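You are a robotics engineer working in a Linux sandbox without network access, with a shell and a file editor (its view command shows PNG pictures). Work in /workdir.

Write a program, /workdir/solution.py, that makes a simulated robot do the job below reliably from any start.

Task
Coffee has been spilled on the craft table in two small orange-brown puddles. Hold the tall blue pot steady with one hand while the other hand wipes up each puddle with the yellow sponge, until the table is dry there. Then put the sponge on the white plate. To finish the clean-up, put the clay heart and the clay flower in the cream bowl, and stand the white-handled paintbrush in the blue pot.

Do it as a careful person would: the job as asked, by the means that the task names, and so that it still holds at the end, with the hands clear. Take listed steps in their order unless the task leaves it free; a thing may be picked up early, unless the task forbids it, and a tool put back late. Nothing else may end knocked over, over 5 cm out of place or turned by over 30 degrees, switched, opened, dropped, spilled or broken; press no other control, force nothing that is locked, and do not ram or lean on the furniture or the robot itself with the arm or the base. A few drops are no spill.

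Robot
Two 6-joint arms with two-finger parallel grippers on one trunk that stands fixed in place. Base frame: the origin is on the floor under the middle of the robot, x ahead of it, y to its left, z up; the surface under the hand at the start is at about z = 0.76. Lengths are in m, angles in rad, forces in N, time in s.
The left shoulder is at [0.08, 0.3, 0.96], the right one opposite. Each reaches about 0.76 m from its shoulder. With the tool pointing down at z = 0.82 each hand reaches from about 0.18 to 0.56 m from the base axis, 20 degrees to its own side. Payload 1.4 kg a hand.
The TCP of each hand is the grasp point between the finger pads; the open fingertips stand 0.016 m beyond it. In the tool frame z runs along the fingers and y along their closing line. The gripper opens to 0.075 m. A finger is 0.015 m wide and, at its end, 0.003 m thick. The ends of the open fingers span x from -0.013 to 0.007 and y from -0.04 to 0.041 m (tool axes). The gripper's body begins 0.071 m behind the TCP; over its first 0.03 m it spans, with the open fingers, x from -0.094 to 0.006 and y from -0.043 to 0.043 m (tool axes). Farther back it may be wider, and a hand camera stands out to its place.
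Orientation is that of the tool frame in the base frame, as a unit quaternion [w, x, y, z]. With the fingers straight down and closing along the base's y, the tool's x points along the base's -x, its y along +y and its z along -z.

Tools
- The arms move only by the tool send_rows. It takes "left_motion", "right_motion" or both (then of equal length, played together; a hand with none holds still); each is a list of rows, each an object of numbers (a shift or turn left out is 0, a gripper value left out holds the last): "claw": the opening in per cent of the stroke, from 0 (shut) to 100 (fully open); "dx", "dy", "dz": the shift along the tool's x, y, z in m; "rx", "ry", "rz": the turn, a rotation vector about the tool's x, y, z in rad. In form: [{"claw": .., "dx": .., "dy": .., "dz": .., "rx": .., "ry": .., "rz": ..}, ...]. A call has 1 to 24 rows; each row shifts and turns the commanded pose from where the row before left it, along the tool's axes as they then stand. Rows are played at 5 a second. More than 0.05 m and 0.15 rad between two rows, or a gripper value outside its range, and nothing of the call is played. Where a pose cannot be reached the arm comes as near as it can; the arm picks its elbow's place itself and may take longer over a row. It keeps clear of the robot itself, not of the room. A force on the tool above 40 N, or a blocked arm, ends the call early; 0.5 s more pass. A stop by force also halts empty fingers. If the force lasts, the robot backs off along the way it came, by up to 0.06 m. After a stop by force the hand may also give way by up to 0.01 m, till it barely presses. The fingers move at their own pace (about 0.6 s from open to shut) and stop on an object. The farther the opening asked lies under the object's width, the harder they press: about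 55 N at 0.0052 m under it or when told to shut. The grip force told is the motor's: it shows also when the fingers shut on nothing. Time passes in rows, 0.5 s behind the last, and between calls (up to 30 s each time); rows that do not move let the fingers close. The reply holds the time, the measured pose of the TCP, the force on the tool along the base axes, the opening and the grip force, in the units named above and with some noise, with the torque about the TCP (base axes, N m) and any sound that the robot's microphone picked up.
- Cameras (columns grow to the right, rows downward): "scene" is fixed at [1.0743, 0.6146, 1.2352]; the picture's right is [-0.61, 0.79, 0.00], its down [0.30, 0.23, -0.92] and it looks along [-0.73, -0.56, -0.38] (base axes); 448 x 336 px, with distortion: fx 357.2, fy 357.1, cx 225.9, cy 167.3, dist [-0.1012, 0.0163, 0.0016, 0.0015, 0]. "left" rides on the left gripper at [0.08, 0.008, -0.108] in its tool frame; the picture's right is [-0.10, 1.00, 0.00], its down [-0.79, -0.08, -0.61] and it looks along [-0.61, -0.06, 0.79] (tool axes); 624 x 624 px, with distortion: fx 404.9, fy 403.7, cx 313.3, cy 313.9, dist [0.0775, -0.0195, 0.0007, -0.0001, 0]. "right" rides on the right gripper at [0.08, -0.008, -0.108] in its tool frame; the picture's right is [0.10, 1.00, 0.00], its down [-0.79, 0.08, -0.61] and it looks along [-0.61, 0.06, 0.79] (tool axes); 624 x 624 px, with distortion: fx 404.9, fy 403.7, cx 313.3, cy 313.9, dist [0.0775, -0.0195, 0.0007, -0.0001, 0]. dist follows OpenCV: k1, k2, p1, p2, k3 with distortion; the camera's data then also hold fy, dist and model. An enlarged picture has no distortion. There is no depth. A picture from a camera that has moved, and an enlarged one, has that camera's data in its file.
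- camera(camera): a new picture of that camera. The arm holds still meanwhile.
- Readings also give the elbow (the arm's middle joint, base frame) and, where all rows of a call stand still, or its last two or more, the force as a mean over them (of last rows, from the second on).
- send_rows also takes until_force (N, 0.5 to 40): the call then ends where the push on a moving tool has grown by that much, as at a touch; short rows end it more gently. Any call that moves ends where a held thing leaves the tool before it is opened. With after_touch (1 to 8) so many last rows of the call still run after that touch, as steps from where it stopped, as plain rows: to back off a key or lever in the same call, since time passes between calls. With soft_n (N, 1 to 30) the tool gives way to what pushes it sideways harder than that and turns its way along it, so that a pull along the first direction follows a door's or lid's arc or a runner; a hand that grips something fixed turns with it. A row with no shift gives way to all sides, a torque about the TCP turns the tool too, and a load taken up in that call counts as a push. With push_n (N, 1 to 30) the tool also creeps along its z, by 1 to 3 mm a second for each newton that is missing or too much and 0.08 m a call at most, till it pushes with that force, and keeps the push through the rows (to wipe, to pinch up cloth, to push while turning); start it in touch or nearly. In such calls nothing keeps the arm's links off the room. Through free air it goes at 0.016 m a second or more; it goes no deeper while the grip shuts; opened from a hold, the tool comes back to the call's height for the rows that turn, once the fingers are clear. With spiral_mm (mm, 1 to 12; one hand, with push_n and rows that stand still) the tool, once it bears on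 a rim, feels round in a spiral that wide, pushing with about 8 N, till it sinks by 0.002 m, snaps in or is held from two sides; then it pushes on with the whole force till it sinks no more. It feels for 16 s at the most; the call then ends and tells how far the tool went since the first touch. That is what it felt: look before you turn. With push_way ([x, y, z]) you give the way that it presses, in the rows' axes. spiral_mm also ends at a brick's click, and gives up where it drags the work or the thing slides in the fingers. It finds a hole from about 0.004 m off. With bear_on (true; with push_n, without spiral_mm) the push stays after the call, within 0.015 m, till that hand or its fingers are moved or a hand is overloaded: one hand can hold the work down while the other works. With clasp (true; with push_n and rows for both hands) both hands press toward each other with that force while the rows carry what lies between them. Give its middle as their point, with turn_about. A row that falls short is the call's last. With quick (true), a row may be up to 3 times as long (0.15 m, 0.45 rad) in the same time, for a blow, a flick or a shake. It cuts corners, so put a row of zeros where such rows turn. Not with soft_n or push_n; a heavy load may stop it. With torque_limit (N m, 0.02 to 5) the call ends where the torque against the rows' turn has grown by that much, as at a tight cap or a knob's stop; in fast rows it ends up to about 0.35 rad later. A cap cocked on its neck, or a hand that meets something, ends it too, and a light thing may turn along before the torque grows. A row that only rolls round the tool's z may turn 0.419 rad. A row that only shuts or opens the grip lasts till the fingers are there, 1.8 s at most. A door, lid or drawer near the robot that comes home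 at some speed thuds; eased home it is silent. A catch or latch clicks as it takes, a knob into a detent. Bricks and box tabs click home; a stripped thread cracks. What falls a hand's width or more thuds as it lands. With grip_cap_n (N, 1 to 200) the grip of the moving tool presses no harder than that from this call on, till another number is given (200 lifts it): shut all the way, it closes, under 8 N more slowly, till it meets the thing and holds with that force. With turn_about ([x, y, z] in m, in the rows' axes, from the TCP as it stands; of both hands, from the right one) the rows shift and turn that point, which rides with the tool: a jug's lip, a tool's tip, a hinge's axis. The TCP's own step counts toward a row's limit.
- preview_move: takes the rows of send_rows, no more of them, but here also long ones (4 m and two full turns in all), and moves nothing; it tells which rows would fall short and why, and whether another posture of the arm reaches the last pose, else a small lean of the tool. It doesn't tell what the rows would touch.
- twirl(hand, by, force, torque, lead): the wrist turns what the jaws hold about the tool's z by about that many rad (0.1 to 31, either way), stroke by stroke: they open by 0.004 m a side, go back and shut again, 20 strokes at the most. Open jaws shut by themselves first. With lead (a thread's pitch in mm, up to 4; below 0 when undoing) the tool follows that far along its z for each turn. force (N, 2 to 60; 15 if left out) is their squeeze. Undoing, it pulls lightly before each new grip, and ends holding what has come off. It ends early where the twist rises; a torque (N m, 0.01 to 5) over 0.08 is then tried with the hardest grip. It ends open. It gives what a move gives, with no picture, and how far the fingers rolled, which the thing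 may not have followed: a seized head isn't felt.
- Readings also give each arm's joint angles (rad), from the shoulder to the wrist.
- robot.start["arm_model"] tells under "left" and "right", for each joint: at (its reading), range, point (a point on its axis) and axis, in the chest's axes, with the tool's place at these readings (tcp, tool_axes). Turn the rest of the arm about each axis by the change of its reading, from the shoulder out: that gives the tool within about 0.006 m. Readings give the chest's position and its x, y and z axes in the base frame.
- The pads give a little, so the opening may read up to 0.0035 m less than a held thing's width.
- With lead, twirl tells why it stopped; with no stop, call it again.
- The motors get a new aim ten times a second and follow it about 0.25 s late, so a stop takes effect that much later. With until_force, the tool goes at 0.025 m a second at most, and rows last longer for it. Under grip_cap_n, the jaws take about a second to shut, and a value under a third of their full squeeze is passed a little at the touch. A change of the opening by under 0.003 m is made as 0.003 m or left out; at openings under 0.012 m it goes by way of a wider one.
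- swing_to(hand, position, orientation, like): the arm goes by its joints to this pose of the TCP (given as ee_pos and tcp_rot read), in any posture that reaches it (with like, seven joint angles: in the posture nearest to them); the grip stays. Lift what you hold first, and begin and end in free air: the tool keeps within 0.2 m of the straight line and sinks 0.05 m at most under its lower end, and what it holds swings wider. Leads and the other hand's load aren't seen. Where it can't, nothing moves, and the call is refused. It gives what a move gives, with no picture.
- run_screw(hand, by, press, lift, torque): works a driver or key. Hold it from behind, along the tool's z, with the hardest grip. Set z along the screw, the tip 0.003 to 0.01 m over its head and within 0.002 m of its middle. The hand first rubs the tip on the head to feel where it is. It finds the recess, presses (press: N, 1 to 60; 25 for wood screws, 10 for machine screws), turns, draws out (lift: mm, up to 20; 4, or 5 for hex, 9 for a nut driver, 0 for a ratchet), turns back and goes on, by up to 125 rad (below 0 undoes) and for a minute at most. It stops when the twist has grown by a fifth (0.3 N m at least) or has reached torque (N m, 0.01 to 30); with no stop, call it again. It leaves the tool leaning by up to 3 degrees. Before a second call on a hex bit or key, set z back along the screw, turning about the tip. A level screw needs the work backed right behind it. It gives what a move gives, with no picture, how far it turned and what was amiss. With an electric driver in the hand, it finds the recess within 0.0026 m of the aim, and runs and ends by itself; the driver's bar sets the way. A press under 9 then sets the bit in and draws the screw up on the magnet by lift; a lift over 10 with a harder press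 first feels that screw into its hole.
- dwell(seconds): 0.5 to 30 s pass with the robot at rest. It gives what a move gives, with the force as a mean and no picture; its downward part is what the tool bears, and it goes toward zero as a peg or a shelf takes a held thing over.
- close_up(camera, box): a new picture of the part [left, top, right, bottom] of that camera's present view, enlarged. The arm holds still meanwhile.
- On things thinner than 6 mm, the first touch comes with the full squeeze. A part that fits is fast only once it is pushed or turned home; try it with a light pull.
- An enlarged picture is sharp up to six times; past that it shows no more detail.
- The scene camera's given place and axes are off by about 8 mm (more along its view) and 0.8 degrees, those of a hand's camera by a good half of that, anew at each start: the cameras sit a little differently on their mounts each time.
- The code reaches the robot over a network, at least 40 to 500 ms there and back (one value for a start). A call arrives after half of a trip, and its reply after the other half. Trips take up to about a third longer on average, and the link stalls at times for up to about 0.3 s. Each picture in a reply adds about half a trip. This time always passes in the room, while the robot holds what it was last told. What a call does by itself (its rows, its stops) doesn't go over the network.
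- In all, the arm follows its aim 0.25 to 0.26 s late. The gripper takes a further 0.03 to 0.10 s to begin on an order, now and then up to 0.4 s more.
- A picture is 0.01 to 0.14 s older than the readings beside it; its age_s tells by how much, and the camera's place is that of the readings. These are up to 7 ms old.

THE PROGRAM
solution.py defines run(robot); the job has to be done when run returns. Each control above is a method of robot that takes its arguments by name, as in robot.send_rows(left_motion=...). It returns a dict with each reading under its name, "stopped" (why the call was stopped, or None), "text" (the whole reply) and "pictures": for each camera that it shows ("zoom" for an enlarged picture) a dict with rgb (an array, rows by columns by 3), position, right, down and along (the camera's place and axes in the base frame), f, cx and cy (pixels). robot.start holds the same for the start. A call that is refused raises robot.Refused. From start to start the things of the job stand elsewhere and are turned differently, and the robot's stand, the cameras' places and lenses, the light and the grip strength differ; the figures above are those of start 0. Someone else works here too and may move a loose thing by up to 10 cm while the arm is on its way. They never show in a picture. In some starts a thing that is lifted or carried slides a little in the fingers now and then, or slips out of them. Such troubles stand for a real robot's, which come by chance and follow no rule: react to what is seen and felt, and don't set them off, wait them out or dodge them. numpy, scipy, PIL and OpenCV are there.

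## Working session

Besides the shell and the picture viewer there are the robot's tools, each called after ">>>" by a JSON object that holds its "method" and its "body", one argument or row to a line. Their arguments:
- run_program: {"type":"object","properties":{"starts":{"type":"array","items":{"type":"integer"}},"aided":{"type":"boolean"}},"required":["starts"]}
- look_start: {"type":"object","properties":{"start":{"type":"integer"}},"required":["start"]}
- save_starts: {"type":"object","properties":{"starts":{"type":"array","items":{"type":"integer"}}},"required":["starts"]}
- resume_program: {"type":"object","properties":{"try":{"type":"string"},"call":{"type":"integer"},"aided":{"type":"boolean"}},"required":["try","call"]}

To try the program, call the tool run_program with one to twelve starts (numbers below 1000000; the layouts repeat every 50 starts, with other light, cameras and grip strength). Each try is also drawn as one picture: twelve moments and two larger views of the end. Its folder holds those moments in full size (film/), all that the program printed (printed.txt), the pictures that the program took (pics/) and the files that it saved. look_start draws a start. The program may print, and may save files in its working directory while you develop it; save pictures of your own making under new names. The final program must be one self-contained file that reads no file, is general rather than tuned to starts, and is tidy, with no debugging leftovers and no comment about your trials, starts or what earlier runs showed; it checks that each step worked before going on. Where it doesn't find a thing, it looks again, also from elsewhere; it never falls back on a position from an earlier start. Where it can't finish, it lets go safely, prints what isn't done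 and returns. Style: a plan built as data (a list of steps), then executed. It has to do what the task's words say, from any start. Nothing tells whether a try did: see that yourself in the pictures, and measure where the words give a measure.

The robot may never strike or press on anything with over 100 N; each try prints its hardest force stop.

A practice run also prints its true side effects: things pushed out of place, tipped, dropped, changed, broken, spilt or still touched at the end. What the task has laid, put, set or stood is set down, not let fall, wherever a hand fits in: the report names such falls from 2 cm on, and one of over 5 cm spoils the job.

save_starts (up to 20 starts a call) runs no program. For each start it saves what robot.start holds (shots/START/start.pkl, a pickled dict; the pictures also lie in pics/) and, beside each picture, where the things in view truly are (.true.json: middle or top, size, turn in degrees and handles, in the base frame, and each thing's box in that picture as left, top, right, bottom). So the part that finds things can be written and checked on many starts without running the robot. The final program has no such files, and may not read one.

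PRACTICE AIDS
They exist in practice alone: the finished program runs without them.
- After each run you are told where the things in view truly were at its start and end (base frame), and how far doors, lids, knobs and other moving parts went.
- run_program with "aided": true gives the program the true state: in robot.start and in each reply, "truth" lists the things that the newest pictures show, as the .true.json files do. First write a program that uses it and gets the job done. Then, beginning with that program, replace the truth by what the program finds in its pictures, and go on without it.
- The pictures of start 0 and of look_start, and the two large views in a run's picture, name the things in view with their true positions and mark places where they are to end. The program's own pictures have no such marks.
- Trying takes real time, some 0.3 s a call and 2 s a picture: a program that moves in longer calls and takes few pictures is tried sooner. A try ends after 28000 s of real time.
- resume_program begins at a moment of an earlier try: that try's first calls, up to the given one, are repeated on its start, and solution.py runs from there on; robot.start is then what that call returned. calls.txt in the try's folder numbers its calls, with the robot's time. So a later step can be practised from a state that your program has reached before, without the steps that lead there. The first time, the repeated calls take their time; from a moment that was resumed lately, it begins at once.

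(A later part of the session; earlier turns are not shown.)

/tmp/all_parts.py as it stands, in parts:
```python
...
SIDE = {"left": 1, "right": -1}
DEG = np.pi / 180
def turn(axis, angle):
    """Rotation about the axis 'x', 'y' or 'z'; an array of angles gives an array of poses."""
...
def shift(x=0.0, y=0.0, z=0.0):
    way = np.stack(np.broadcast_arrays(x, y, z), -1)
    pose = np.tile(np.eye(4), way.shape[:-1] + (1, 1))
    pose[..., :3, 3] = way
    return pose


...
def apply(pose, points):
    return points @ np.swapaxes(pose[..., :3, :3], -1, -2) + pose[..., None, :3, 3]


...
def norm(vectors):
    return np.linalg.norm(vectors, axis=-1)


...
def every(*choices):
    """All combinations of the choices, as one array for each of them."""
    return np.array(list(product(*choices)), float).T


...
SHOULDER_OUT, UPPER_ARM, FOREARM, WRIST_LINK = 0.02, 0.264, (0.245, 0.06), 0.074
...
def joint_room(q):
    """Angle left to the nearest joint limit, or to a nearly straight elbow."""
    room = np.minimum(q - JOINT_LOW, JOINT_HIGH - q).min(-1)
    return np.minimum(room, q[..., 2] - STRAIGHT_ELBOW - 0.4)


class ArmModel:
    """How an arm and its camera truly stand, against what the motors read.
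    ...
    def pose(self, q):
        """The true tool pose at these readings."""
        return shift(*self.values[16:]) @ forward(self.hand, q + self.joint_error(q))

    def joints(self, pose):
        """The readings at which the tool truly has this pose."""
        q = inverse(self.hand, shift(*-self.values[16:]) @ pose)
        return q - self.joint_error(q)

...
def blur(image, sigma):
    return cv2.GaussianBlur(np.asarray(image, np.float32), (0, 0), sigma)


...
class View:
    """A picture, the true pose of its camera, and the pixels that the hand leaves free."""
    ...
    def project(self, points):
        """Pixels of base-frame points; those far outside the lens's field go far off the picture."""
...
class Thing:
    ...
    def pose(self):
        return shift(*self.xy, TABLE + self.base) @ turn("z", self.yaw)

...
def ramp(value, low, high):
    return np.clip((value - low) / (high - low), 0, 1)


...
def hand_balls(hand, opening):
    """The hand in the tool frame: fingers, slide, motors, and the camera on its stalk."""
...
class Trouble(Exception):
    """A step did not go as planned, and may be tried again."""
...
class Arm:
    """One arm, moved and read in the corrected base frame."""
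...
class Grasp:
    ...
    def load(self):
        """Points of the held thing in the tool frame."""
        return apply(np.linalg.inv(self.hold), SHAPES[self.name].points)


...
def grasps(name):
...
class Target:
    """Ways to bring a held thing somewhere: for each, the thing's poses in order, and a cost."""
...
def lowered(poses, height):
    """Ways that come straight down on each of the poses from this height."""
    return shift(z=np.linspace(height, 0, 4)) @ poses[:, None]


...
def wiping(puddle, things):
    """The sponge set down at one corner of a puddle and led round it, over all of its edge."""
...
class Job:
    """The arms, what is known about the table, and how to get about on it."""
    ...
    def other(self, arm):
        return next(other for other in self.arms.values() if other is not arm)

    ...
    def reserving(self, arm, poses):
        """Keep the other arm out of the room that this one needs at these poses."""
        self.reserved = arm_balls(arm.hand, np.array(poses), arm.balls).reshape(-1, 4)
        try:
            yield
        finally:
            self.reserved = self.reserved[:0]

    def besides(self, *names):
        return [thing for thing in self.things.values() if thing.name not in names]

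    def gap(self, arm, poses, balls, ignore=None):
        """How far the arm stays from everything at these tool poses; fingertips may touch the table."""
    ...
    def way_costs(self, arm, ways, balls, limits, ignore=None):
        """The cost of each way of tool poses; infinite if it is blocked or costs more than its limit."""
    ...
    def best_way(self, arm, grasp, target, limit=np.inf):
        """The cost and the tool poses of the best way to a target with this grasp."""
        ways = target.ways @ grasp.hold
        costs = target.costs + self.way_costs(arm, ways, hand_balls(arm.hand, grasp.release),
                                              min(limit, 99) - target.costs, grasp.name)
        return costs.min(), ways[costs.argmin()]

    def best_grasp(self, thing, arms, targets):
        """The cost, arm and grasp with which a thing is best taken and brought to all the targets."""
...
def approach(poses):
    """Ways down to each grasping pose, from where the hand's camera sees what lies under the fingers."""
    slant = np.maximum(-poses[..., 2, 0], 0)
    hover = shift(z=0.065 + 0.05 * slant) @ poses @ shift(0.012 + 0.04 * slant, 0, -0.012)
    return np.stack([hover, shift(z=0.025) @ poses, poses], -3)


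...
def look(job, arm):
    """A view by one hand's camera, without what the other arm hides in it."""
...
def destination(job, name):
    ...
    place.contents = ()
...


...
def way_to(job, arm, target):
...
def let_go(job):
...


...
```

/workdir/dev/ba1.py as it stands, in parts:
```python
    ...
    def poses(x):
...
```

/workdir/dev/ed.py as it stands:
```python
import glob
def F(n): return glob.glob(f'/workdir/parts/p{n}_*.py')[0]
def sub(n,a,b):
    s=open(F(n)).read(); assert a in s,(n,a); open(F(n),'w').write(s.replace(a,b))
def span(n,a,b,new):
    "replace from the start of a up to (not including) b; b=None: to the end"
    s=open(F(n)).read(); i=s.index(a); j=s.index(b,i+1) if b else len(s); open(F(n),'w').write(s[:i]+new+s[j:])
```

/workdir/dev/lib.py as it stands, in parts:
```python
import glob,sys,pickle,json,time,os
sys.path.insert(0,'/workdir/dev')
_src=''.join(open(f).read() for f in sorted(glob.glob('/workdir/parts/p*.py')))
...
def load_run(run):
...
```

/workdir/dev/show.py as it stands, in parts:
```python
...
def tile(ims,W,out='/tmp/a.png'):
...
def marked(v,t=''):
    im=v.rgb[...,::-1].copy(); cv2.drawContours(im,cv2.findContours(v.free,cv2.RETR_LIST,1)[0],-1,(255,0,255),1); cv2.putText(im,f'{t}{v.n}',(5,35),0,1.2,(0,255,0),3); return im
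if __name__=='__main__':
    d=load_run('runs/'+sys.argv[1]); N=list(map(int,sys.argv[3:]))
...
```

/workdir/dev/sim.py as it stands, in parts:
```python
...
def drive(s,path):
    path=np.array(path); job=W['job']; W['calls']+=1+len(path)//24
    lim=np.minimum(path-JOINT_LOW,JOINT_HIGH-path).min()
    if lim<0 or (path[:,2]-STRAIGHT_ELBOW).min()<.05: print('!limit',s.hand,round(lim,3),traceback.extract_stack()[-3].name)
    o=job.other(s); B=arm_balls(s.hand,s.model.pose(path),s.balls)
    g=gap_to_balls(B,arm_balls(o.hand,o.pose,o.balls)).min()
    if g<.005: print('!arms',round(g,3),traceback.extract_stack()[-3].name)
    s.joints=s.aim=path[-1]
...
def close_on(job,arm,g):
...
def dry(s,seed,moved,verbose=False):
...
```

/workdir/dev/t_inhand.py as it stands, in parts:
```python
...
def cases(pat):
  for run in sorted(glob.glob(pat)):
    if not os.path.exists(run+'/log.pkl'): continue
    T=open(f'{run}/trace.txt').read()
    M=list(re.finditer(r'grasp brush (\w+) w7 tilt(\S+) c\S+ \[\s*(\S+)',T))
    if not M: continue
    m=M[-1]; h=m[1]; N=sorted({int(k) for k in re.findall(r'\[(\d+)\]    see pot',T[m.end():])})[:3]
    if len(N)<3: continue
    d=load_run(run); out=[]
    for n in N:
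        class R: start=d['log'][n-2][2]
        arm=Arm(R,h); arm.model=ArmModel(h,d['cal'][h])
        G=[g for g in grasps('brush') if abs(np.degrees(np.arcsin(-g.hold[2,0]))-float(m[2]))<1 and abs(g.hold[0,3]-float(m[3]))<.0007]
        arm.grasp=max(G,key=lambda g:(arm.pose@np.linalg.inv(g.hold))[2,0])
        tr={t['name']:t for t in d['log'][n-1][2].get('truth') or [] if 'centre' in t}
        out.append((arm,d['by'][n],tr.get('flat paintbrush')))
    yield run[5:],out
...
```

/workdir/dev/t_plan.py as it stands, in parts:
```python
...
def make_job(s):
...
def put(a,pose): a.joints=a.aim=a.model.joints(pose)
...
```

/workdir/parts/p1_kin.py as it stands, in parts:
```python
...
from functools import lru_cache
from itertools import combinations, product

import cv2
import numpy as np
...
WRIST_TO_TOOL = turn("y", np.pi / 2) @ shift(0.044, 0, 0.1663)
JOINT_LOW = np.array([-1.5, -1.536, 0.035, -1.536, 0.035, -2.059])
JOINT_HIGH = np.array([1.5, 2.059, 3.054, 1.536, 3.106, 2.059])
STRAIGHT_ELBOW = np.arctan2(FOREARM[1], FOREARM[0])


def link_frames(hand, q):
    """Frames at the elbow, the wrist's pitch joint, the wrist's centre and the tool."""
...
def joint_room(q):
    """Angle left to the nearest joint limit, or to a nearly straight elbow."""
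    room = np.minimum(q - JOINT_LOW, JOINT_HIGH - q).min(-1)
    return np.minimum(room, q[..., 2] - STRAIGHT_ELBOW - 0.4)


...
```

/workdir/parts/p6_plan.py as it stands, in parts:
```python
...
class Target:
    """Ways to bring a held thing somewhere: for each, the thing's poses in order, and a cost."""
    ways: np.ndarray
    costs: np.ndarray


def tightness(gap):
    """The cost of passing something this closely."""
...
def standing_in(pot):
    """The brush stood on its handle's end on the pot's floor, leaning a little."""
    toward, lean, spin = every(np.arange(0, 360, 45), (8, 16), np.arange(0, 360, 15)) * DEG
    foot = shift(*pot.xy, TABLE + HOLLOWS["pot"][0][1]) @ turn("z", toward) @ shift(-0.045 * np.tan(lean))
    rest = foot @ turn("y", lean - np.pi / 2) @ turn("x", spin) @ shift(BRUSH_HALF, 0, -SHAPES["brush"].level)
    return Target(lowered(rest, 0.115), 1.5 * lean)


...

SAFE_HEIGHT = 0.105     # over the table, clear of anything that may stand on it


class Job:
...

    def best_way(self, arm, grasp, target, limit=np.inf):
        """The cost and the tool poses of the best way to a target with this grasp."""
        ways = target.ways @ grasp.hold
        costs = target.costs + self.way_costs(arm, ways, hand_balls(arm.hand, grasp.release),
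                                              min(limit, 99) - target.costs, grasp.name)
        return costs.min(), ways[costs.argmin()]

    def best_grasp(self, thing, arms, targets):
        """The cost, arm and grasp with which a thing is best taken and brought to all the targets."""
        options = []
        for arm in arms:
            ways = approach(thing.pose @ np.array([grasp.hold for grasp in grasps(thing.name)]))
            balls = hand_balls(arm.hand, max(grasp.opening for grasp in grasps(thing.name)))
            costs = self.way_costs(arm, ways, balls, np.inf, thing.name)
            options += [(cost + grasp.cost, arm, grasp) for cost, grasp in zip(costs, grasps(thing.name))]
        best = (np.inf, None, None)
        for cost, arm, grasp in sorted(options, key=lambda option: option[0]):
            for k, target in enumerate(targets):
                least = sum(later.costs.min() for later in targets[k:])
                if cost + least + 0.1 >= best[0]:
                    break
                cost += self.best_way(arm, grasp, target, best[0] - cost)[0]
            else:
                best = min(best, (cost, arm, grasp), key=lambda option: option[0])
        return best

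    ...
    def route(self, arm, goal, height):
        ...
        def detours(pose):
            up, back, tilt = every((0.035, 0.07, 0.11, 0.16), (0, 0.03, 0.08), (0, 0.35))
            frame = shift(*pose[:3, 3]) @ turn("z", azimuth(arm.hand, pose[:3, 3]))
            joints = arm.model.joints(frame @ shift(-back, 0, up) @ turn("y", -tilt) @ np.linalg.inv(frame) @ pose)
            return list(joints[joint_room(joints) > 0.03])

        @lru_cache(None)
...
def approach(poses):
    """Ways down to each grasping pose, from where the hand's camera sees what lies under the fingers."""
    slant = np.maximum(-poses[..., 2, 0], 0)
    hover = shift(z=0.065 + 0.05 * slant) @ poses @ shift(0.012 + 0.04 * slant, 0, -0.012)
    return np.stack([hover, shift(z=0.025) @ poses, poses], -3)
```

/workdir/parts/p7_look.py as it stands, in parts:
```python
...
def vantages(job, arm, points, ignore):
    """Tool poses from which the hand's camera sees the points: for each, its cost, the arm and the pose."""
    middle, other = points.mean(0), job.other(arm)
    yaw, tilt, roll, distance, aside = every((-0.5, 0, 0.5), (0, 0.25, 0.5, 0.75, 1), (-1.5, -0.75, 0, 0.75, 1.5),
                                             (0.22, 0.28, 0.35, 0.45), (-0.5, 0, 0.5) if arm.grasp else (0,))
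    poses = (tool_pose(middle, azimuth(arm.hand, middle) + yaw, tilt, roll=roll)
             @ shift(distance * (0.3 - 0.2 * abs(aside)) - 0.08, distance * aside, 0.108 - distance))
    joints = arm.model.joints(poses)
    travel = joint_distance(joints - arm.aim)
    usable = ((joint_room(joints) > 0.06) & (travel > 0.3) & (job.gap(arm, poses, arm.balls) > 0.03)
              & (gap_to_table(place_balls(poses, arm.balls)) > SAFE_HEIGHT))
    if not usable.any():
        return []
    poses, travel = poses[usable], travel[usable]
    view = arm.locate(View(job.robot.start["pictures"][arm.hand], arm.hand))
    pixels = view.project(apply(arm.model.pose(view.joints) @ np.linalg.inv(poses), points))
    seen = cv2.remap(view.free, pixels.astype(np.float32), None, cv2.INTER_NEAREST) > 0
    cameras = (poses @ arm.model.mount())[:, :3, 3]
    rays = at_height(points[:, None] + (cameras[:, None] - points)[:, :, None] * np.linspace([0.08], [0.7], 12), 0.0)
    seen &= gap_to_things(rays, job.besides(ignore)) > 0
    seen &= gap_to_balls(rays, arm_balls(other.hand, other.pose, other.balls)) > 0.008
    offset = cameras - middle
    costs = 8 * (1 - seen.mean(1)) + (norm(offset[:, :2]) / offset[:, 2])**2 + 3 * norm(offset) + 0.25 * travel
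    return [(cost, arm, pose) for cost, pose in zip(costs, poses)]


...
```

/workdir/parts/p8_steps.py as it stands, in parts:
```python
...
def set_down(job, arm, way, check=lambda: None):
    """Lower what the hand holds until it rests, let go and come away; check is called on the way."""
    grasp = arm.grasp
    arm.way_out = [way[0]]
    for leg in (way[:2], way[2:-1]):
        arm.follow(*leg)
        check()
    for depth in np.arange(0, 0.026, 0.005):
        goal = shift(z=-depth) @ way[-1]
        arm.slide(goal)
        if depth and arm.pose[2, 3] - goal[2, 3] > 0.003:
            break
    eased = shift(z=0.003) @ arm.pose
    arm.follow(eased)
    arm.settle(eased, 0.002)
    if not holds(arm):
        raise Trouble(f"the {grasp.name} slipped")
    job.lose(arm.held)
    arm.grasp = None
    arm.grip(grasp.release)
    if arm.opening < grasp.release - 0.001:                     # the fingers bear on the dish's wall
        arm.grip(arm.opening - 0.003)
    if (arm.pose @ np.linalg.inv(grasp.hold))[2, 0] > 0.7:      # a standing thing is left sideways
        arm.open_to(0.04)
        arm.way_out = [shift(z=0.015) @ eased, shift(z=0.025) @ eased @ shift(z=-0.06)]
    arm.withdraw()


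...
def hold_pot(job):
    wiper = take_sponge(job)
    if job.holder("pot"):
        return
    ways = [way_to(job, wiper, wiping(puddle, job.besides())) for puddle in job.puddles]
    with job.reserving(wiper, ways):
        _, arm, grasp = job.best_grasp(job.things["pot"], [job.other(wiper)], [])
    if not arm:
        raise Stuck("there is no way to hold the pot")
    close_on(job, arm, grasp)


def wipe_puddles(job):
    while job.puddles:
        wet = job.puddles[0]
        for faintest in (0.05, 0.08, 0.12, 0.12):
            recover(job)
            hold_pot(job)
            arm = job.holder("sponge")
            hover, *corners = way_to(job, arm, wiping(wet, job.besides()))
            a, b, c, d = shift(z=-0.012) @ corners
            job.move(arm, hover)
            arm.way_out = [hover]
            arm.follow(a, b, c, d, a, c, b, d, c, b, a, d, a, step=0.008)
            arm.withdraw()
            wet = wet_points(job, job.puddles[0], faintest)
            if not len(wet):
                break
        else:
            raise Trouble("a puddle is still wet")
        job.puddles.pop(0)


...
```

```bash
cd /workdir && export OMP_NUM_THREADS=1 OPENBLAS_NUM_THREADS=1; cat > /tmp/d1.py <<'E'
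import sys; sys.path.insert(0,'dev')
from sim import *
import sim
r0=Job.route; seen=set()
def route(s,arm,goal,h):
    try: return r0(s,arm,goal,h)
    except Trouble:
        if id(s) not in seen:
            seen.add(id(s)); print('aim',arm.aim,'room',joint_room(arm.aim),'\n',arm.pose,'pot',s.things['pot'].xy,'gap',s.gap(arm,arm.pose[None],arm.balls),'goal',goal[:3,3],'other',s.other(arm).pose[:3,3])
        raise
Job.route=route
for a in((12,0),(29,0),(28,1)):
    buf=io.StringIO()
    with contextlib.redirect_stdout(buf): j=dry(*a,False,True); keep=globals().setdefault('K',[]); keep.append(j)
    print('\n'.join(l for l in buf.getvalue().split('\n') if 'clear way' not in l))
E
python3 /tmp/d1.py
```

```text
aim [ 1.242   0.4058  2.4483 -0.6963  3.0828  0.6321] room 0.023157328664421772 
 [[-0.055   0.2567  0.9649  0.3247]
 [-0.0222  0.9658 -0.2582 -0.052 ]
 [-0.9982 -0.0357 -0.0474  0.8963]
 [ 0.      0.      0.      1.    ]] pot [ 0.3856 -0.0762] gap [-0.0174] goal [ 0.3  -0.36  0.98] other [0.2999 0.36   0.98  ]
12 0 FAIL 169 6s spL40 poR-5 heR30 flR35 brR5 

hold the pot steady: there is no way to hold the pot
aim [ 0.99    0.6046  2.3862 -1.2623  3.0865  0.2106] room 0.019483459763717015 
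 [[ 0.029   0.5074  0.8612  0.3936]
 [ 0.0655  0.8587 -0.5082 -0.0979]
 [-0.9974  0.0711 -0.0084  0.8911]
 [ 0.      0.      0.      1.    ]] pot [ 0.4471 -0.1246] gap [-0.0213] goal [ 0.4098 -0.1459  1.0866] other [0.3314 0.0857 1.1552]
29 0 FAIL 164 5s spL45 spL30 heR40 flR40 brR15 

aim [-0.2264  0.7153  2.1352 -0.8921  0.0527 -0.4459] room 0.017666982189458363 
 [[ 0.0662 -0.966   0.25    0.482 ]
 [-0.0258  0.2488  0.9682 -0.2346]
 [-0.9975 -0.0706 -0.0085  0.8766]
 [ 0.      0.      0.      1.    ]] pot [ 0.5015 -0.1751] gap [-0.0186] goal [ 0.4396 -0.2301  1.0708] other [ 0.4358 -0.0163  1.0835]
28 1 ok 218 13s spL45 poR20 heR30 poR20 flR25 brR15 brR0 
```

```bash
cd /workdir && export OMP_NUM_THREADS=1 OPENBLAS_NUM_THREADS=1; cat > /tmp/d2.py <<'E'
import sys; sys.path.insert(0,'dev')
from sim import *
import sim
for s in (29,7,12,20,23,34):
    job=make_job(s); L,R=job.arms.values(); th=job.things
    tg=[wiping(p,job.besides('sponge')) for p in job.puddles]
    c,a,g=job.best_grasp(th['sponge'],[L],tg+[destination(job,'sponge')]); L.grasp=g; L.opening=.048; put(L,approach(th['sponge'].pose@g.hold)[0]); del th['sponge']
    G=grasps('pot'); ways=approach(th['pot'].pose@np.array([g.hold for g in G])); B=hand_balls('right',.031)
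    c0=job.way_costs(R,ways,B,np.inf,'pot'); print(s,'pot',th['pot'].xy,'free',np.isfinite(c0).sum(),c0.min(),[p.mean(0) for p in job.puddles])
    for t in tg:
        c,w=job.best_way(L,g,t)
        with job.reserving(L,[w]):
            gp=job.gap(R,ways[np.isfinite(c0)],B,'pot'); print('   way cost',round(c,2),'yaw',round(np.degrees(np.arctan2(w[0,1,2],w[0,0,2]))),'best gap all',gp.min(1).max().round(3),'final only',gp[:,-1].max().round(3))
E
python3 /tmp/d2.py
```

```text
29 pot [ 0.446 -0.121] free 284 0.0 [array([0.5378, 0.0184]), array([0.6485, 0.0883])]
   way cost 0.76 yaw 10 best gap all -0.002 final only 0.011
   way cost 0.23 yaw -10 best gap all 0.045 final only 0.045
7 pot [ 0.426 -0.12 ] free 304 0.0 [array([0.4878, 0.0184]), array([0.5985, 0.0883])]
   way cost 0.44 yaw -80 best gap all 0.045 final only 0.045
   way cost 0.2 yaw 0 best gap all 0.045 final only 0.045
12 pot [ 0.39  -0.074] free 140 0.0 [array([0.4878, 0.0184]), array([0.5985, 0.0883])]
   way cost 0.49 yaw -100 best gap all 0.043 final only 0.043
   way cost 0.07 yaw 0 best gap all 0.045 final only 0.045
20 pot [ 0.438 -0.105] free 291 0.0 [array([0.4378, 0.0184]), array([0.5485, 0.0883])]
   way cost 0.22 yaw -100 best gap all 0.045 final only 0.045
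   way cost 0.02 yaw 0 best gap all 0.045 final only 0.045
23 pot [ 0.39  -0.065] free 214 0.0 [array([0.4878, 0.0184]), array([0.5985, 0.0883])]
   way cost 0.95 yaw -100 best gap all 0.044 final only 0.044
   way cost 0.07 yaw 0 best gap all 0.045 final only 0.045
34 pot [ 0.427 -0.148] free 309 0.0 [array([0.4378, 0.0184]), array([0.5485, 0.0883])]
   way cost 0.01 yaw 0 best gap all 0.031 final only 0.034
   way cost 0.12 yaw 0 best gap all 0.045 final only 0.045
```

```bash
cd /workdir/dev && export OMP_NUM_THREADS=1 OPENBLAS_NUM_THREADS=1; cat > /tmp/e.py <<'E'
import sys; sys.path.insert(0,'/workdir/dev')
from ed import *
sub(1,'''JOINT_LOW = np.array([-1.5, -1.536, 0.035, -1.536, 0.035, -2.059])
JOINT_HIGH = np.array([1.5, 2.059, 3.054, 1.536, 3.106, 2.059])
STRAIGHT_ELBOW = np.arctan2(FOREARM[1], FOREARM[0])
''','''STRAIGHT_ELBOW = np.arctan2(FOREARM[1], FOREARM[0])
JOINT_LOW = np.array([-1.5, -1.536, STRAIGHT_ELBOW + 0.4, -1.536, 0.035, -2.059])
JOINT_HIGH = np.array([1.5, 2.059, 3.054, 1.536, 3.106, 2.059])
''')
sub(1,'''    """Angle left to the nearest joint limit, or to a nearly straight elbow."""
    room = np.minimum(q - JOINT_LOW, JOINT_HIGH - q).min(-1)
    return np.minimum(room, q[..., 2] - STRAIGHT_ELBOW - 0.4)
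''','''    """Angle left to the nearest joint limit."""
    return np.minimum(q - JOINT_LOW, JOINT_HIGH - q).min(-1)
''')
sub(6,'''            return list(joints[joint_room(joints) > 0.03])
''','''            return list(np.clip(joints[joint_room(joints) > -0.25], JOINT_LOW + 0.04, JOINT_HIGH - 0.04))
''')
span(6,'    def best_way(','        best = (np.inf, None, None)','''    def best_way(self, arm, grasp, target, limit=np.inf):
        """The cost and the tool poses of the best way to a target with this grasp."""
        ways = target.ways @ grasp.hold
        whole = np.concatenate([ways, backing_off(ways[:, -1])], 1) if target.upright else ways
        costs = target.costs + self.way_costs(arm, whole, hand_balls(arm.hand, grasp.release),
                                              min(limit, 99) - target.costs, grasp.name)
        return costs.min(), ways[costs.argmin()]

    def open_grasps(self, thing, arms):
        """The cost, arm and grasp of each way to take a thing, cheapest first."""
        options = []
        for arm in arms:
            ways = approach(thing.pose @ np.array([grasp.hold for grasp in grasps(thing.name)]))
            balls = hand_balls(arm.hand, max(grasp.opening for grasp in grasps(thing.name)))
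            costs = self.way_costs(arm, ways, balls, np.inf, thing.name)
            options += [(cost + grasp.cost, arm, grasp) for cost, grasp in zip(costs, grasps(thing.name))]
        return sorted((option for option in options if np.isfinite(option[0])), key=COST)

    def best_grasp(self, thing, arms, targets):
        """The cost, arm and grasp with which a thing is best taken and brought to all the targets."""
''')
sub(6,'for cost, arm, grasp in sorted(options, key=lambda option: option[0]):','for cost, arm, grasp in self.open_grasps(thing, arms):')
sub(6,'key=lambda option: option[0]','key=COST')
sub(7,'key=lambda option: option[0]','key=COST')
sub(6,'''SAFE_HEIGHT = 0.105     # over the table, clear of anything that may stand on it
''','''SAFE_HEIGHT = 0.105     # over the table, clear of anything that may stand on it
COST = itemgetter(0)    # of an option
''')
sub(1,'from itertools import combinations, product\n','from itertools import combinations, product\nfrom operator import itemgetter\n')
sub(6,'''    costs: np.ndarray

''','''    costs: np.ndarray
    upright: bool = False       # the thing ends standing, so the hand has to leave it sideways

''')
sub(6,'return Target(lowered(rest, 0.115), 1.5 * lean)','return Target(lowered(rest, 0.115), 1.5 * lean, upright=True)')
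sub(6,'''    return np.stack([hover, shift(z=0.025) @ poses, poses], -3)
''','''    return np.stack([hover, shift(z=0.025) @ poses, poses], -3)


def backing_off(poses):
    """Ways on which the open fingers come off a standing thing."""
    return np.stack([shift(z=0.015) @ poses, shift(z=0.025) @ poses @ shift(z=-0.06)], -3)
''')
sub(8,'arm.way_out = [shift(z=0.015) @ eased, shift(z=0.025) @ eased @ shift(z=-0.06)]','arm.way_out = list(backing_off(eased))')
span(8,'    ways = [way_to(job, wiper, wiping(','def wipe_puddles','''    pot, arm = job.things["pot"], job.other(wiper)
    targets = [wiping(puddle, job.besides()) for puddle in job.puddles]
    candidates, options = job.open_grasps(pot, [arm]), []
    for cost, _, grasp in candidates[::1 + len(candidates) // 50]:
        with job.reserving(arm, approach(pot.pose @ grasp.hold)):
            options.append((cost + sum(job.best_way(wiper, wiper.grasp, target)[0] for target in targets), grasp))
    cost, grasp = min(options, key=COST, default=(np.inf, None))
    if not np.isfinite(cost):
        let_go(job)
        raise Trouble("no hold on the pot leaves room to wipe")
    close_on(job, arm, grasp)


''')
sub(7,'''    yaw, tilt, roll, distance, aside = every((-0.5, 0, 0.5), (0, 0.25, 0.5, 0.75, 1), (-1.5, -0.75, 0, 0.75, 1.5),
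                                             (0.22, 0.28, 0.35, 0.45), (-0.5, 0, 0.5) if arm.grasp else (0,))
''','''    yaw, tilt, roll, distance, aside = every(np.linspace(-1, 1, 5), np.linspace(0, 1.25, 6), np.linspace(-1.5, 1.5, 5),
                                             (0.22, 0.28, 0.35, 0.45), (-0.5, 0, 0.5))
''')
sub(7,'poses, travel = poses[usable], travel[usable]','poses, effort = poses[usable], (0.25 * travel + 0.5 * abs(aside))[usable]')
sub(7,'3 * norm(offset) + 0.25 * travel','3 * norm(offset) + effort')
E
python3 /tmp/e.py; cd ..; sed -i 's/if lim<0 or (path\[:,2\]-STRAIGHT_ELBOW).min()<.05/if lim<0/; s/lim=np.minimum(path-JOINT_LOW,/lim=np.minimum(path-JOINT_LOW+[0,0,.3,0,0,0],/' dev/sim.py; (python3 dev/sim.py 0 40 > /tmp/s0.txt 2>&1 &  python3 dev/sim.py 11 40 moved > /tmp/s1.txt 2>&1; wait); wc -l /tmp/s0.txt /tmp/s1.txt; cat /tmp/s0.txt | cut -c1-250; grep -h "{\|FAIL\|Error" /tmp/s1.txt | cut -c1-330
```

```text
  40 /tmp/s0.txt
  40 /tmp/s1.txt
  80 total
0 0 ok 168 9s spL30 poR5 heR20 flR25 brR25 
1 0 ok 171 6s spL35 poR10 heR40 flR25 brR35 
2 0 ok 173 9s spL30 poR20 heR20 flR15 brR-5 
3 0 ok 169 6s spL25 poR25 heR20 flR35 brR30 
4 0 ok 196 8s spL40 poR15 heR40 flR30 brR35 brL0 
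5 0 ok 197 7s spL45 poR10 heR40 flR30 brR-5 brR-5 
6 0 ok 169 5s spL45 poR10 heR40 flR35 brR25 
7 0 ok 168 6s spL35 poR30 heR30 flR45 brL40 
8 0 ok 171 5s spL45 poR15 heR40 flR35 brR10 
9 0 ok 168 5s spL40 poR15 heR30 flR30 brR0 
10 0 ok 174 6s spL35 poR-5 heR40 flR30 brR0 
11 0 ok 169 14s spL35 poR15 heR20 flR25 brR30 
12 0 ok 172 7s spL40 poR-5 heR30 flR35 brR0 
13 0 ok 170 5s spL45 poR25 heR40 flR40 brR40 
14 0 ok 173 9s spL30 poR0 heR30 flR25 brR-10 
15 0 ok 171 5s spL45 poR-10 heR40 flR45 brR0 
16 0 ok 191 13s spL45 poR30 heR30 poR30 flR35 brR-5 
17 0 ok 172 6s spL40 poR10 heR35 flR25 brR0 
18 0 ok 176 7s spL35 poR-5 heR25 flR35 brR-5 
19 0 ok 200 7s spL40 poR10 heR40 flR30 brR-5 brR-5 
20 0 ok 175 9s spL35 poR0 heR20 flR25 brR-25 
21 0 ok 172 6s spL35 poR20 heR35 flR35 brR10 
22 0 ok 187 9s spL45 poR20 heR40 push flR45 brR0 
23 0 ok 174 7s spL45 poR-5 heR30 flR30 brR30 
24 0 ok 169 5s spL45 poR10 heR40 flR30 brR10 
25 0 ok 173 7s spL35 poR-10 heR35 flR40 brR30 
26 0 ok 171 7s spL30 poR10 heR15 flR20 brR-5 
27 0 ok 168 6s spL45 poR5 heR30 flR25 brR35 
28 0 ok 181 15s spL45 poR15 heR25 push flR25 brR5 
29 0 ok 173 6s spL45 poR10 heR40 flR40 brR15 {'!limit right -0.015 set_down': 1, '!limit right -0.031 set_down': 1, '!limit right -0.021 set_down': 1}
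30 0 ok 181 20s spL40 poR30 heR30 push flR25 brR0 
31 0 ok 172 6s spL40 poR25 heR40 flR30 brR35 
32 0 ok 172 7s spL35 poR10 heR20 flR30 brR-5 
33 0 ok 172 5s spL45 poR25 heR45 flR45 brR-5 
34 0 ok 170 7s spL30 poR0 heR15 flR25 brR-25 
35 0 ok 167 7s spL40 poR10 heR30 flR45 brR30 
36 0 ok 170 8s spL40 poR10 heR25 flR30 brR10 
37 0 ok 173 6s spL35 poR15 heR30 flR35 brR15 
38 0 ok 197 7s spL45 poR25 heR40 flR40 brR25 brR0 
39 0 ok 174 8s spL45 poR15 heR30 flR35 brR0 
8 11 ok 241 17s spL45 poR15 <pot [ 0.52 -0.11]>[ 0.48 -0.03]> poR15 spL45 poR15 heR40 flR40 brR40 brL5 {'hold the pot steady: no hold on the pot leaves room to wipe': 1}
```

```bash
cd /workdir && export OMP_NUM_THREADS=1 OPENBLAS_NUM_THREADS=1; cat > dev/mk_inhand.py <<'E'
from t_inhand import *
D=[]
for r,C in cases('runs/01[1-9]_*'):
    d=load_run('runs/'+r)
    for k,(arm,v,tr) in enumerate(C):
        if v.hand==arm.hand: continue
        class R: start=d['log'][v.n-2][2]
        w=Arm(R,v.hand); w.model=ArmModel(v.hand,d['cal'][v.hand])
        D.append(dict(run=r,k=k,view=v.__dict__,reply=R.start,cal=d['cal'],hand=arm.hand,hold=arm.grasp.hold,truth=tr))
pickle.dump(D,open('dev/inhand.pkl','wb')); print(len(D)); print(D[-1]['truth'])
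E
python3 dev/mk_inhand.py
```

```text
Traceback (most recent call last):
  File "/workdir/dev/mk_inhand.py", line 3, in <module>
    for r,C in cases('runs/01[1-9]_*'):
               ~~~~~^^^^^^^^^^^^^^^^^^
  File "/workdir/dev/t_inhand.py", line 6, in cases
    T=open(f'{run}/trace.txt').read()
      ~~~~^^^^^^^^^^^^^^^^^^^^
FileNotFoundError: [Errno 2] No such file or directory: 'runs/011_start26/trace.txt'
```

```bash
cd /workdir && export OMP_NUM_THREADS=1 OPENBLAS_NUM_THREADS=1; sed -i "s#if not os.path.exists(run+'/log.pkl'): continue#if not os.path.exists(run+'/trace.txt'): continue#" dev/t_inhand.py; python3 dev/mk_inhand.py
```

```text
98
{'name': 'flat paintbrush', 'centre': [0.497, -0.124, 0.891], 'size': [0.186, 0.007, 0.007], 'yaw': -118.0, 'tilt': 110, 'foot_top_z': [0.802, 0.98]}
```

```bash
cd /workdir && export OMP_NUM_THREADS=1 OPENBLAS_NUM_THREADS=1; cat > dev/t_in2.py <<'E'
from show import *
def data(ks=(0,)):
    for e in pickle.load(open('dev/inhand.pkl','rb')):
        if e['k'] not in ks: continue
        class R: start=e['reply']
        A={h:Arm(R,h) for h in SIDE}
        for h in A: A[h].model=ArmModel(h,e['cal'][h])
        v=View.__new__(View); v.__dict__=dict(e['view']); arm=A[e['hand']]; w=A[v.hand]
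        w.picture=lambda:v
        class J: other=lambda a:arm
        v=look(J,w); arm.grasp=Grasp('brush',e['hold'],.007,0)
        yield e,arm,v
def crop(v,P,t,Q=None):
    im=marked(v); ends=np.array([[-.093,0,.004],[.093,0,.004]]); p=v.project(apply(P,ends))
    for q in p: cv2.circle(im,tuple(q.astype(int)),9,(0,0,255),1)
    if Q is not None:
        for q in v.project(apply(Q,ends)): cv2.circle(im,tuple(q.astype(int)),12,(0,255,0),1)
    c=p.mean(0); r=int(max(abs(p[0]-p[1]).max()/2+45,90))
    im=cv2.resize(cv2.getRectSubPix(im,(2*r,2*r),tuple(map(float,c))),(300,300)); cv2.putText(im,t,(3,18),0,.6,(0,255,0),2); return im
if __name__=='__main__':
    tile([crop(v,arm.pose@np.linalg.inv(arm.grasp.hold),e['run'][1:3]+e['run'][-3:]) for e,arm,v in data()],270)
E
python3 dev/t_in2.py
```

```text
(no output)
```

View /tmp/a.png

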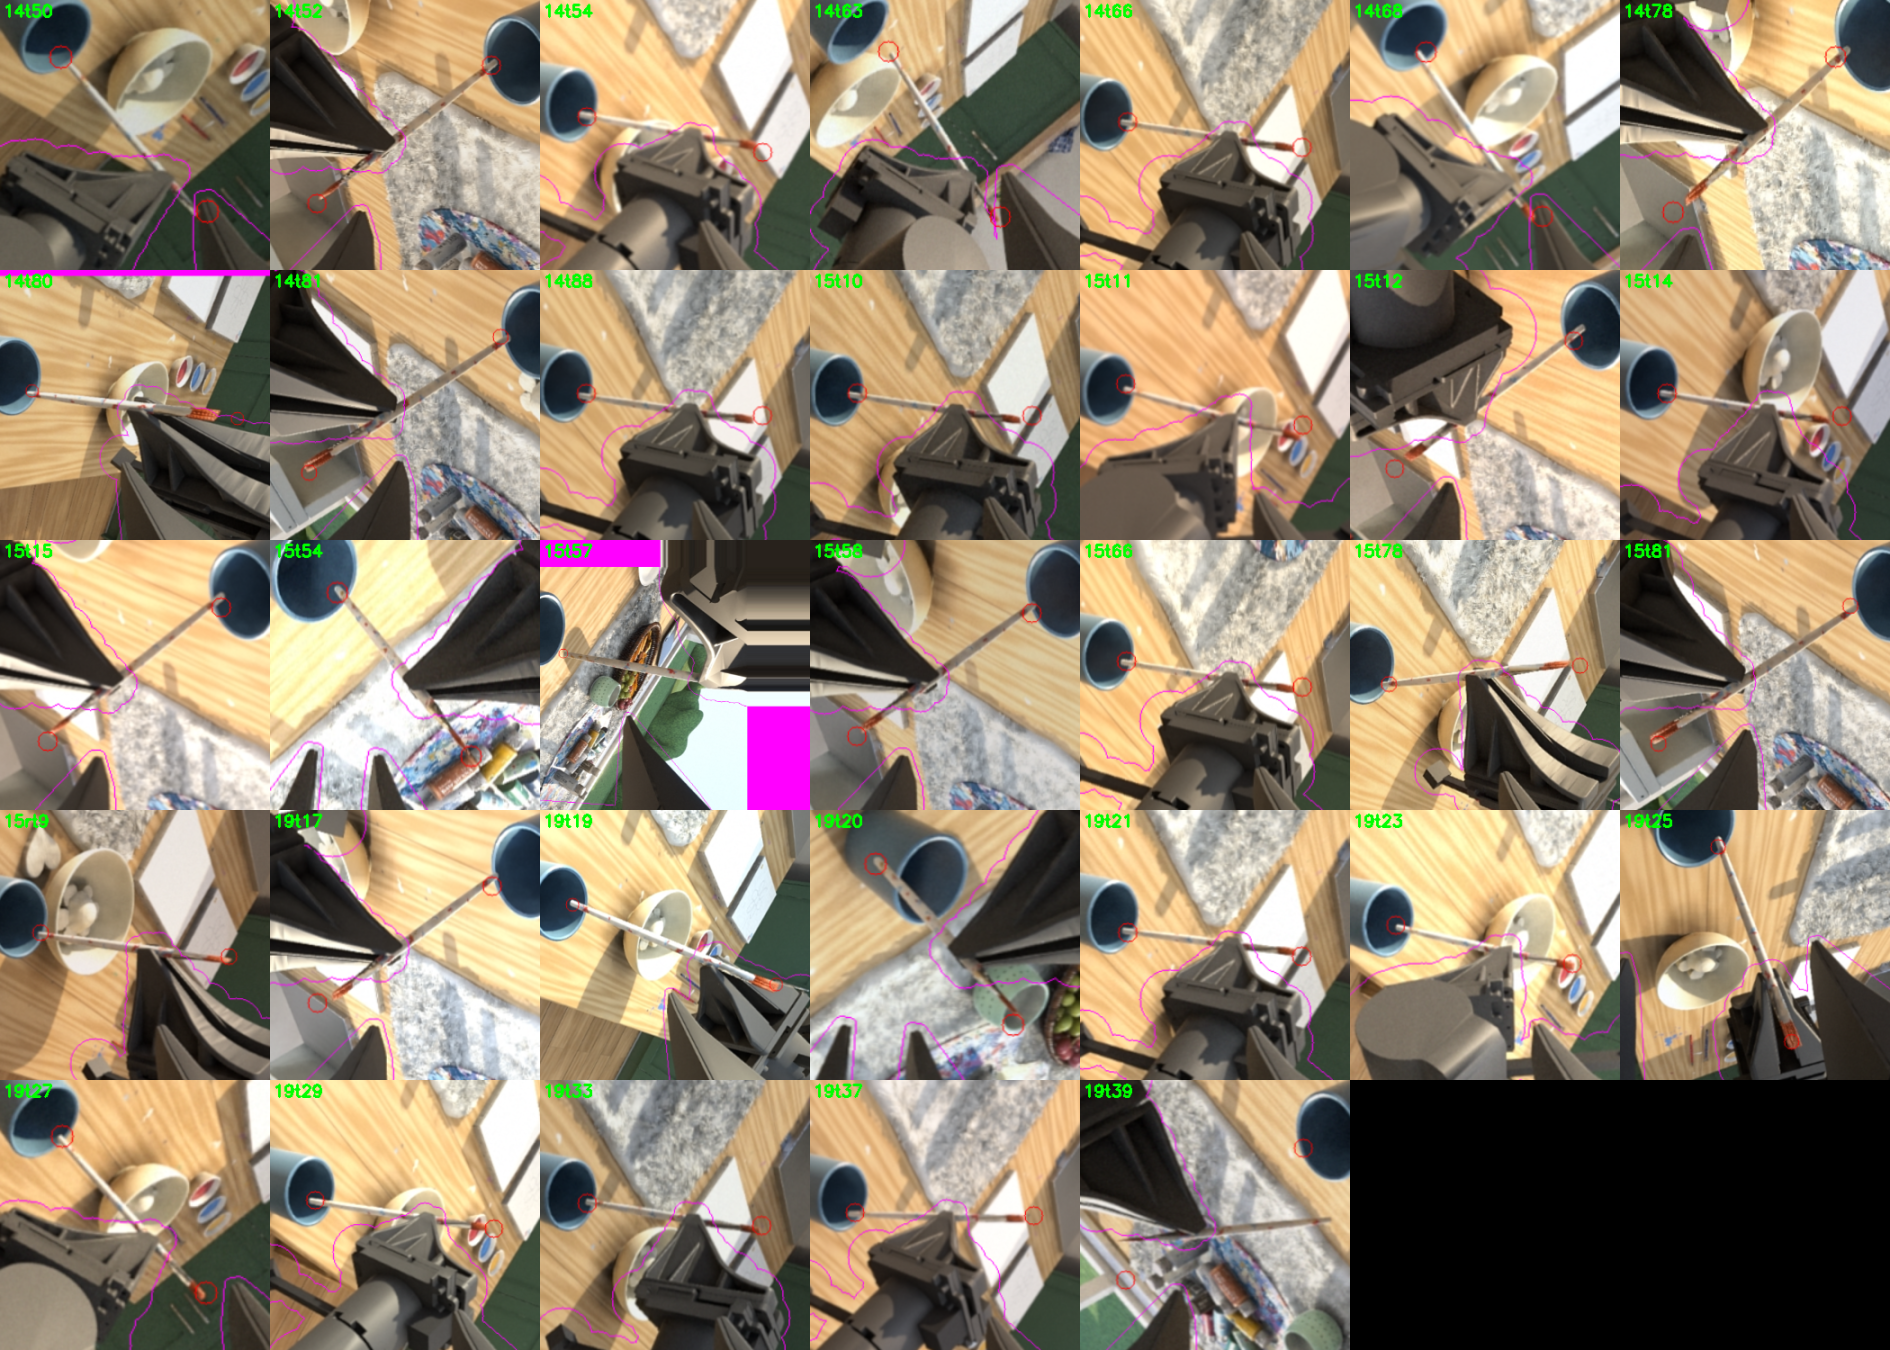

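```bash
cd /workdir && export OMP_NUM_THREADS=1 OPENBLAS_NUM_THREADS=1; cat > dev/t_in3.py <<'E'
from t_in2 import *
def shaft_scores(view, poses):
    red, green, blue = np.moveaxis(np.log(blur(view.rgb, 0.8) + 20), -1, 0)
    layers = np.dstack([0.6*green, blue - red, red - green, view.free])
    axis = apply(poses, np.linspace((-0.087, 0, 0.004), (0.087, 0, 0.004), 96))
    aside = np.cross(poses[:, None, :3, 0], axis - view.pose[:3, 3])
    aside /= norm(aside)[..., None]
    strips = np.array([cv2.remap(layers, view.project(axis + k * aside).astype(np.float32), None, cv2.INTER_LINEAR)
                       for k in np.arange(-0.017, 0.0175, 0.001)])
    strips = strips.reshape(len(strips), len(poses), 12, -1, 4).mean(3)
    left, middle, right = strips[:-12], (strips[5:-7]+strips[7:-5])/2, strips[12:]
    a, b = (middle - left)[..., :3], (middle - right)[..., :3]
    ridge = ramp((a * b).sum(-1) / (np.maximum(norm(a), norm(b)) + 1e-6), 0.03, 0.15)
    seen = middle[..., 3] > 0.7
    return ((ridge * seen).sum(-1) / np.maximum(seen.sum(-1), 7)).max(0)
if __name__=='__main__':
  for e,arm,v in data((0,1)):
    a=np.arange(-70,71,1.)*DEG; t0=time.time()
    P=arm.pose@shift(z=.012)@turn('y',a)@shift(z=-.012)@np.linalg.inv(arm.grasp.hold)
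    sc=shaft_scores(v,P); k=sc.argmax(); good=a[sc>sc[k]-.15]/DEG
    ray=arm.pose[:3,3]-v.pose[:3,3]
    print(e['run'],e['k'],f'{sc[k]:.2f} a {a[k]/DEG:3.0f} range {good.min():3.0f} {good.max():3.0f} far {sc[abs(a-a[k])>15*DEG].max():.2f} nominal {sc[abs(a)<3.1*DEG].max():.2f} side {abs(ray@arm.pose[:3,1])/norm(ray):.2f} {time.time()-t0:.1f}s')
E
python3 dev/t_in3.py
```

```text
014_start50 0 0.82 a   3 range   0   5 far 0.25 nominal 0.82 side 0.76 0.0s
014_start50 1 0.92 a   3 range   1   7 far 0.29 nominal 0.92 side 0.74 0.0s
014_start52 0 0.89 a  -1 range  -2   1 far 0.41 nominal 0.89 side 0.85 0.0s
014_start52 1 0.90 a  -1 range  -3   1 far 0.23 nominal 0.90 side 0.80 0.0s
014_start54 0 0.80 a -38 range -39   8 far 0.68 nominal 0.54 side 0.57 0.0s
014_start54 1 1.00 a  -1 range  -2   3 far 0.43 nominal 1.00 side 0.54 0.0s
014_start63 0 0.74 a   3 range   0  17 far 0.39 nominal 0.74 side 0.62 0.0s
014_start63 1 0.67 a   2 range   1   7 far 0.39 nominal 0.67 side 0.62 0.0s
014_start66 0 1.00 a  -2 range  -3   2 far 0.39 nominal 1.00 side 0.60 0.0s
014_start66 1 0.90 a  -2 range  -6   4 far 0.72 nominal 0.90 side 0.57 0.0s
014_start68 0 0.75 a   0 range  -8   4 far 0.54 nominal 0.75 side 0.65 0.0s
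014_start68 1 1.00 a   0 range  -2   5 far 0.47 nominal 1.00 side 0.64 0.0s
014_start78 0 0.88 a  -1 range  -2   1 far 0.47 nominal 0.88 side 0.64 0.0s
014_start78 1 1.00 a  -2 range  -2   1 far 0.43 nominal 1.00 side 0.59 0.0s
014_start80 0 1.00 a   2 range  -3   8 far 0.56 nominal 1.00 side 0.41 0.0s
014_start80 1 1.00 a  -2 range  -4   5 far 0.62 nominal 1.00 side 0.39 0.0s
014_start81 0 0.98 a   1 range   1   5 far 0.52 nominal 0.98 side 0.66 0.0s
014_start81 1 0.93 a   4 range   1   5 far 0.32 nominal 0.93 side 0.63 0.0s
014_start88 0 1.00 a  -2 range  -4   2 far 0.39 nominal 1.00 side 0.59 0.0s
014_start88 1 1.00 a  -1 range  -3   2 far 0.72 nominal 1.00 side 0.56 0.0s
015_start10 0 1.00 a  -1 range  -6   1 far 0.40 nominal 1.00 side 0.64 0.0s
015_start10 1 0.92 a  -3 range  -6   1 far 0.40 nominal 0.92 side 0.62 0.0s
015_start11 0 0.86 a   3 range  -2   5 far 0.36 nominal 0.86 side 0.61 0.0s
015_start11 1 1.00 a   3 range   1   5 far 0.50 nominal 1.00 side 0.60 0.0s
015_start12 0 0.96 a   3 range  -3   5 far 0.42 nominal 0.96 side 0.53 0.0s
015_start12 1 1.00 a   3 range  -1   5 far 0.68 nominal 1.00 side 0.51 0.0s
015_start14 0 0.97 a  -3 range  -6   0 far 0.41 nominal 0.97 side 0.70 0.0s
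015_start14 1 1.00 a  -2 range  -6   3 far 0.63 nominal 1.00 side 0.66 0.0s
015_start15 0 1.00 a   0 range  -1   2 far 0.34 nominal 1.00 side 0.82 0.0s
015_start15 1 0.96 a   0 range  -2   1 far 0.39 nominal 0.96 side 0.77 0.0s
015_start54 0 0.95 a  -1 range  -3   2 far 0.28 nominal 0.95 side 0.71 0.0s
015_start54 1 0.94 a  -1 range  -3   1 far 0.33 nominal 0.94 side 0.65 0.0s
015_start57 0 0.99 a   3 range  -1   9 far 0.66 nominal 0.99 side 0.43 0.0s
015_start57 1 0.98 a   4 range  -3   8 far 0.56 nominal 0.97 side 0.43 0.0s
015_start58 0 1.00 a   0 range  -2   3 far 0.25 nominal 1.00 side 0.70 0.0s
015_start58 1 1.00 a  -2 range  -3   2 far 0.54 nominal 1.00 side 0.65 0.0s
015_start66 0 0.88 a  -2 range  -3   2 far 0.39 nominal 0.88 side 0.58 0.0s
015_start66 1 1.00 a  -3 range  -3   2 far 0.47 nominal 1.00 side 0.55 0.0s
015_start78 0 1.00 a   0 range  -1   2 far 0.66 nominal 1.00 side 0.68 0.0s
015_start78 1 0.97 a   0 range  -3   1 far 0.75 nominal 0.97 side 0.64 0.0s
015_start81 0 1.00 a   1 range   0   6 far 0.53 nominal 1.00 side 0.67 0.0s
015_start81 1 0.99 a   4 range   0   6 far 0.42 nominal 0.99 side 0.62 0.0s
015_start9 0 0.80 a   2 range   1   4 far 0.43 nominal 0.80 side 0.77 0.0s
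015_start9 1 0.86 a  -1 range  -2   1 far 0.45 nominal 0.86 side 0.71 0.0s
019_start17 0 1.00 a   1 range  -1   5 far 0.52 nominal 1.00 side 0.66 0.0s
019_start17 1 0.90 a   1 range  -3   4 far 0.70 nominal 0.90 side 0.60 0.0s
019_start19 0 0.97 a  -3 range  -6   3 far 0.80 nominal 0.97 side 0.42 0.0s
019_start19 1 1.00 a  -2 range  -4  10 far 0.62 nominal 1.00 side 0.39 0.0s
019_start20 0 0.90 a  -1 range  -4   1 far 0.34 nominal 0.90 side 0.69 0.0s
019_start21 0 0.90 a   2 range  -3   2 far 0.47 nominal 0.90 side 0.62 0.0s
019_start21 1 1.00 a  -1 range  -2   2 far 0.43 nominal 1.00 side 0.58 0.0s
019_start23 0 1.00 a   0 range  -2   3 far 0.50 nominal 1.00 side 0.58 0.0s
019_start23 1 1.00 a  -1 range  -2   3 far 0.56 nominal 1.00 side 0.56 0.0s
019_start25 0 1.00 a -18 range -45  12 far 1.00 nominal 1.00 side 0.10 0.0s
019_start25 1 1.00 a -33 range -38  10 far 1.00 nominal 1.00 side 0.06 0.0s
019_start27 0 1.00 a   0 range  -1   3 far 0.43 nominal 1.00 side 0.69 0.0s
019_start27 1 1.00 a   2 range  -4   3 far 0.52 nominal 1.00 side 0.68 0.0s
019_start29 0 1.00 a  -2 range  -3   3 far 0.59 nominal 1.00 side 0.59 0.0s
019_start29 1 1.00 a  -1 range  -2   3 far 0.50 nominal 1.00 side 0.57 0.0s
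019_start33 0 0.64 a  -2 range  -4   0 far 0.38 nominal 0.64 side 0.75 0.0s
019_start33 1 0.97 a  -3 range  -4   0 far 0.34 nominal 0.97 side 0.71 0.0s
019_start37 0 0.88 a  -3 range  -4   2 far 0.43 nominal 0.88 side 0.57 0.0s
019_start37 1 0.88 a  -1 range  -3   7 far 0.46 nominal 0.88 side 0.54 0.0s
019_start39 0 1.00 a -29 range -30 -26 far 0.63 nominal 0.23 side 0.89 0.0s
019_start39 1 0.78 a -27 range -30 -24 far 0.27 nominal 0.18 side 0.84 0.0s
```

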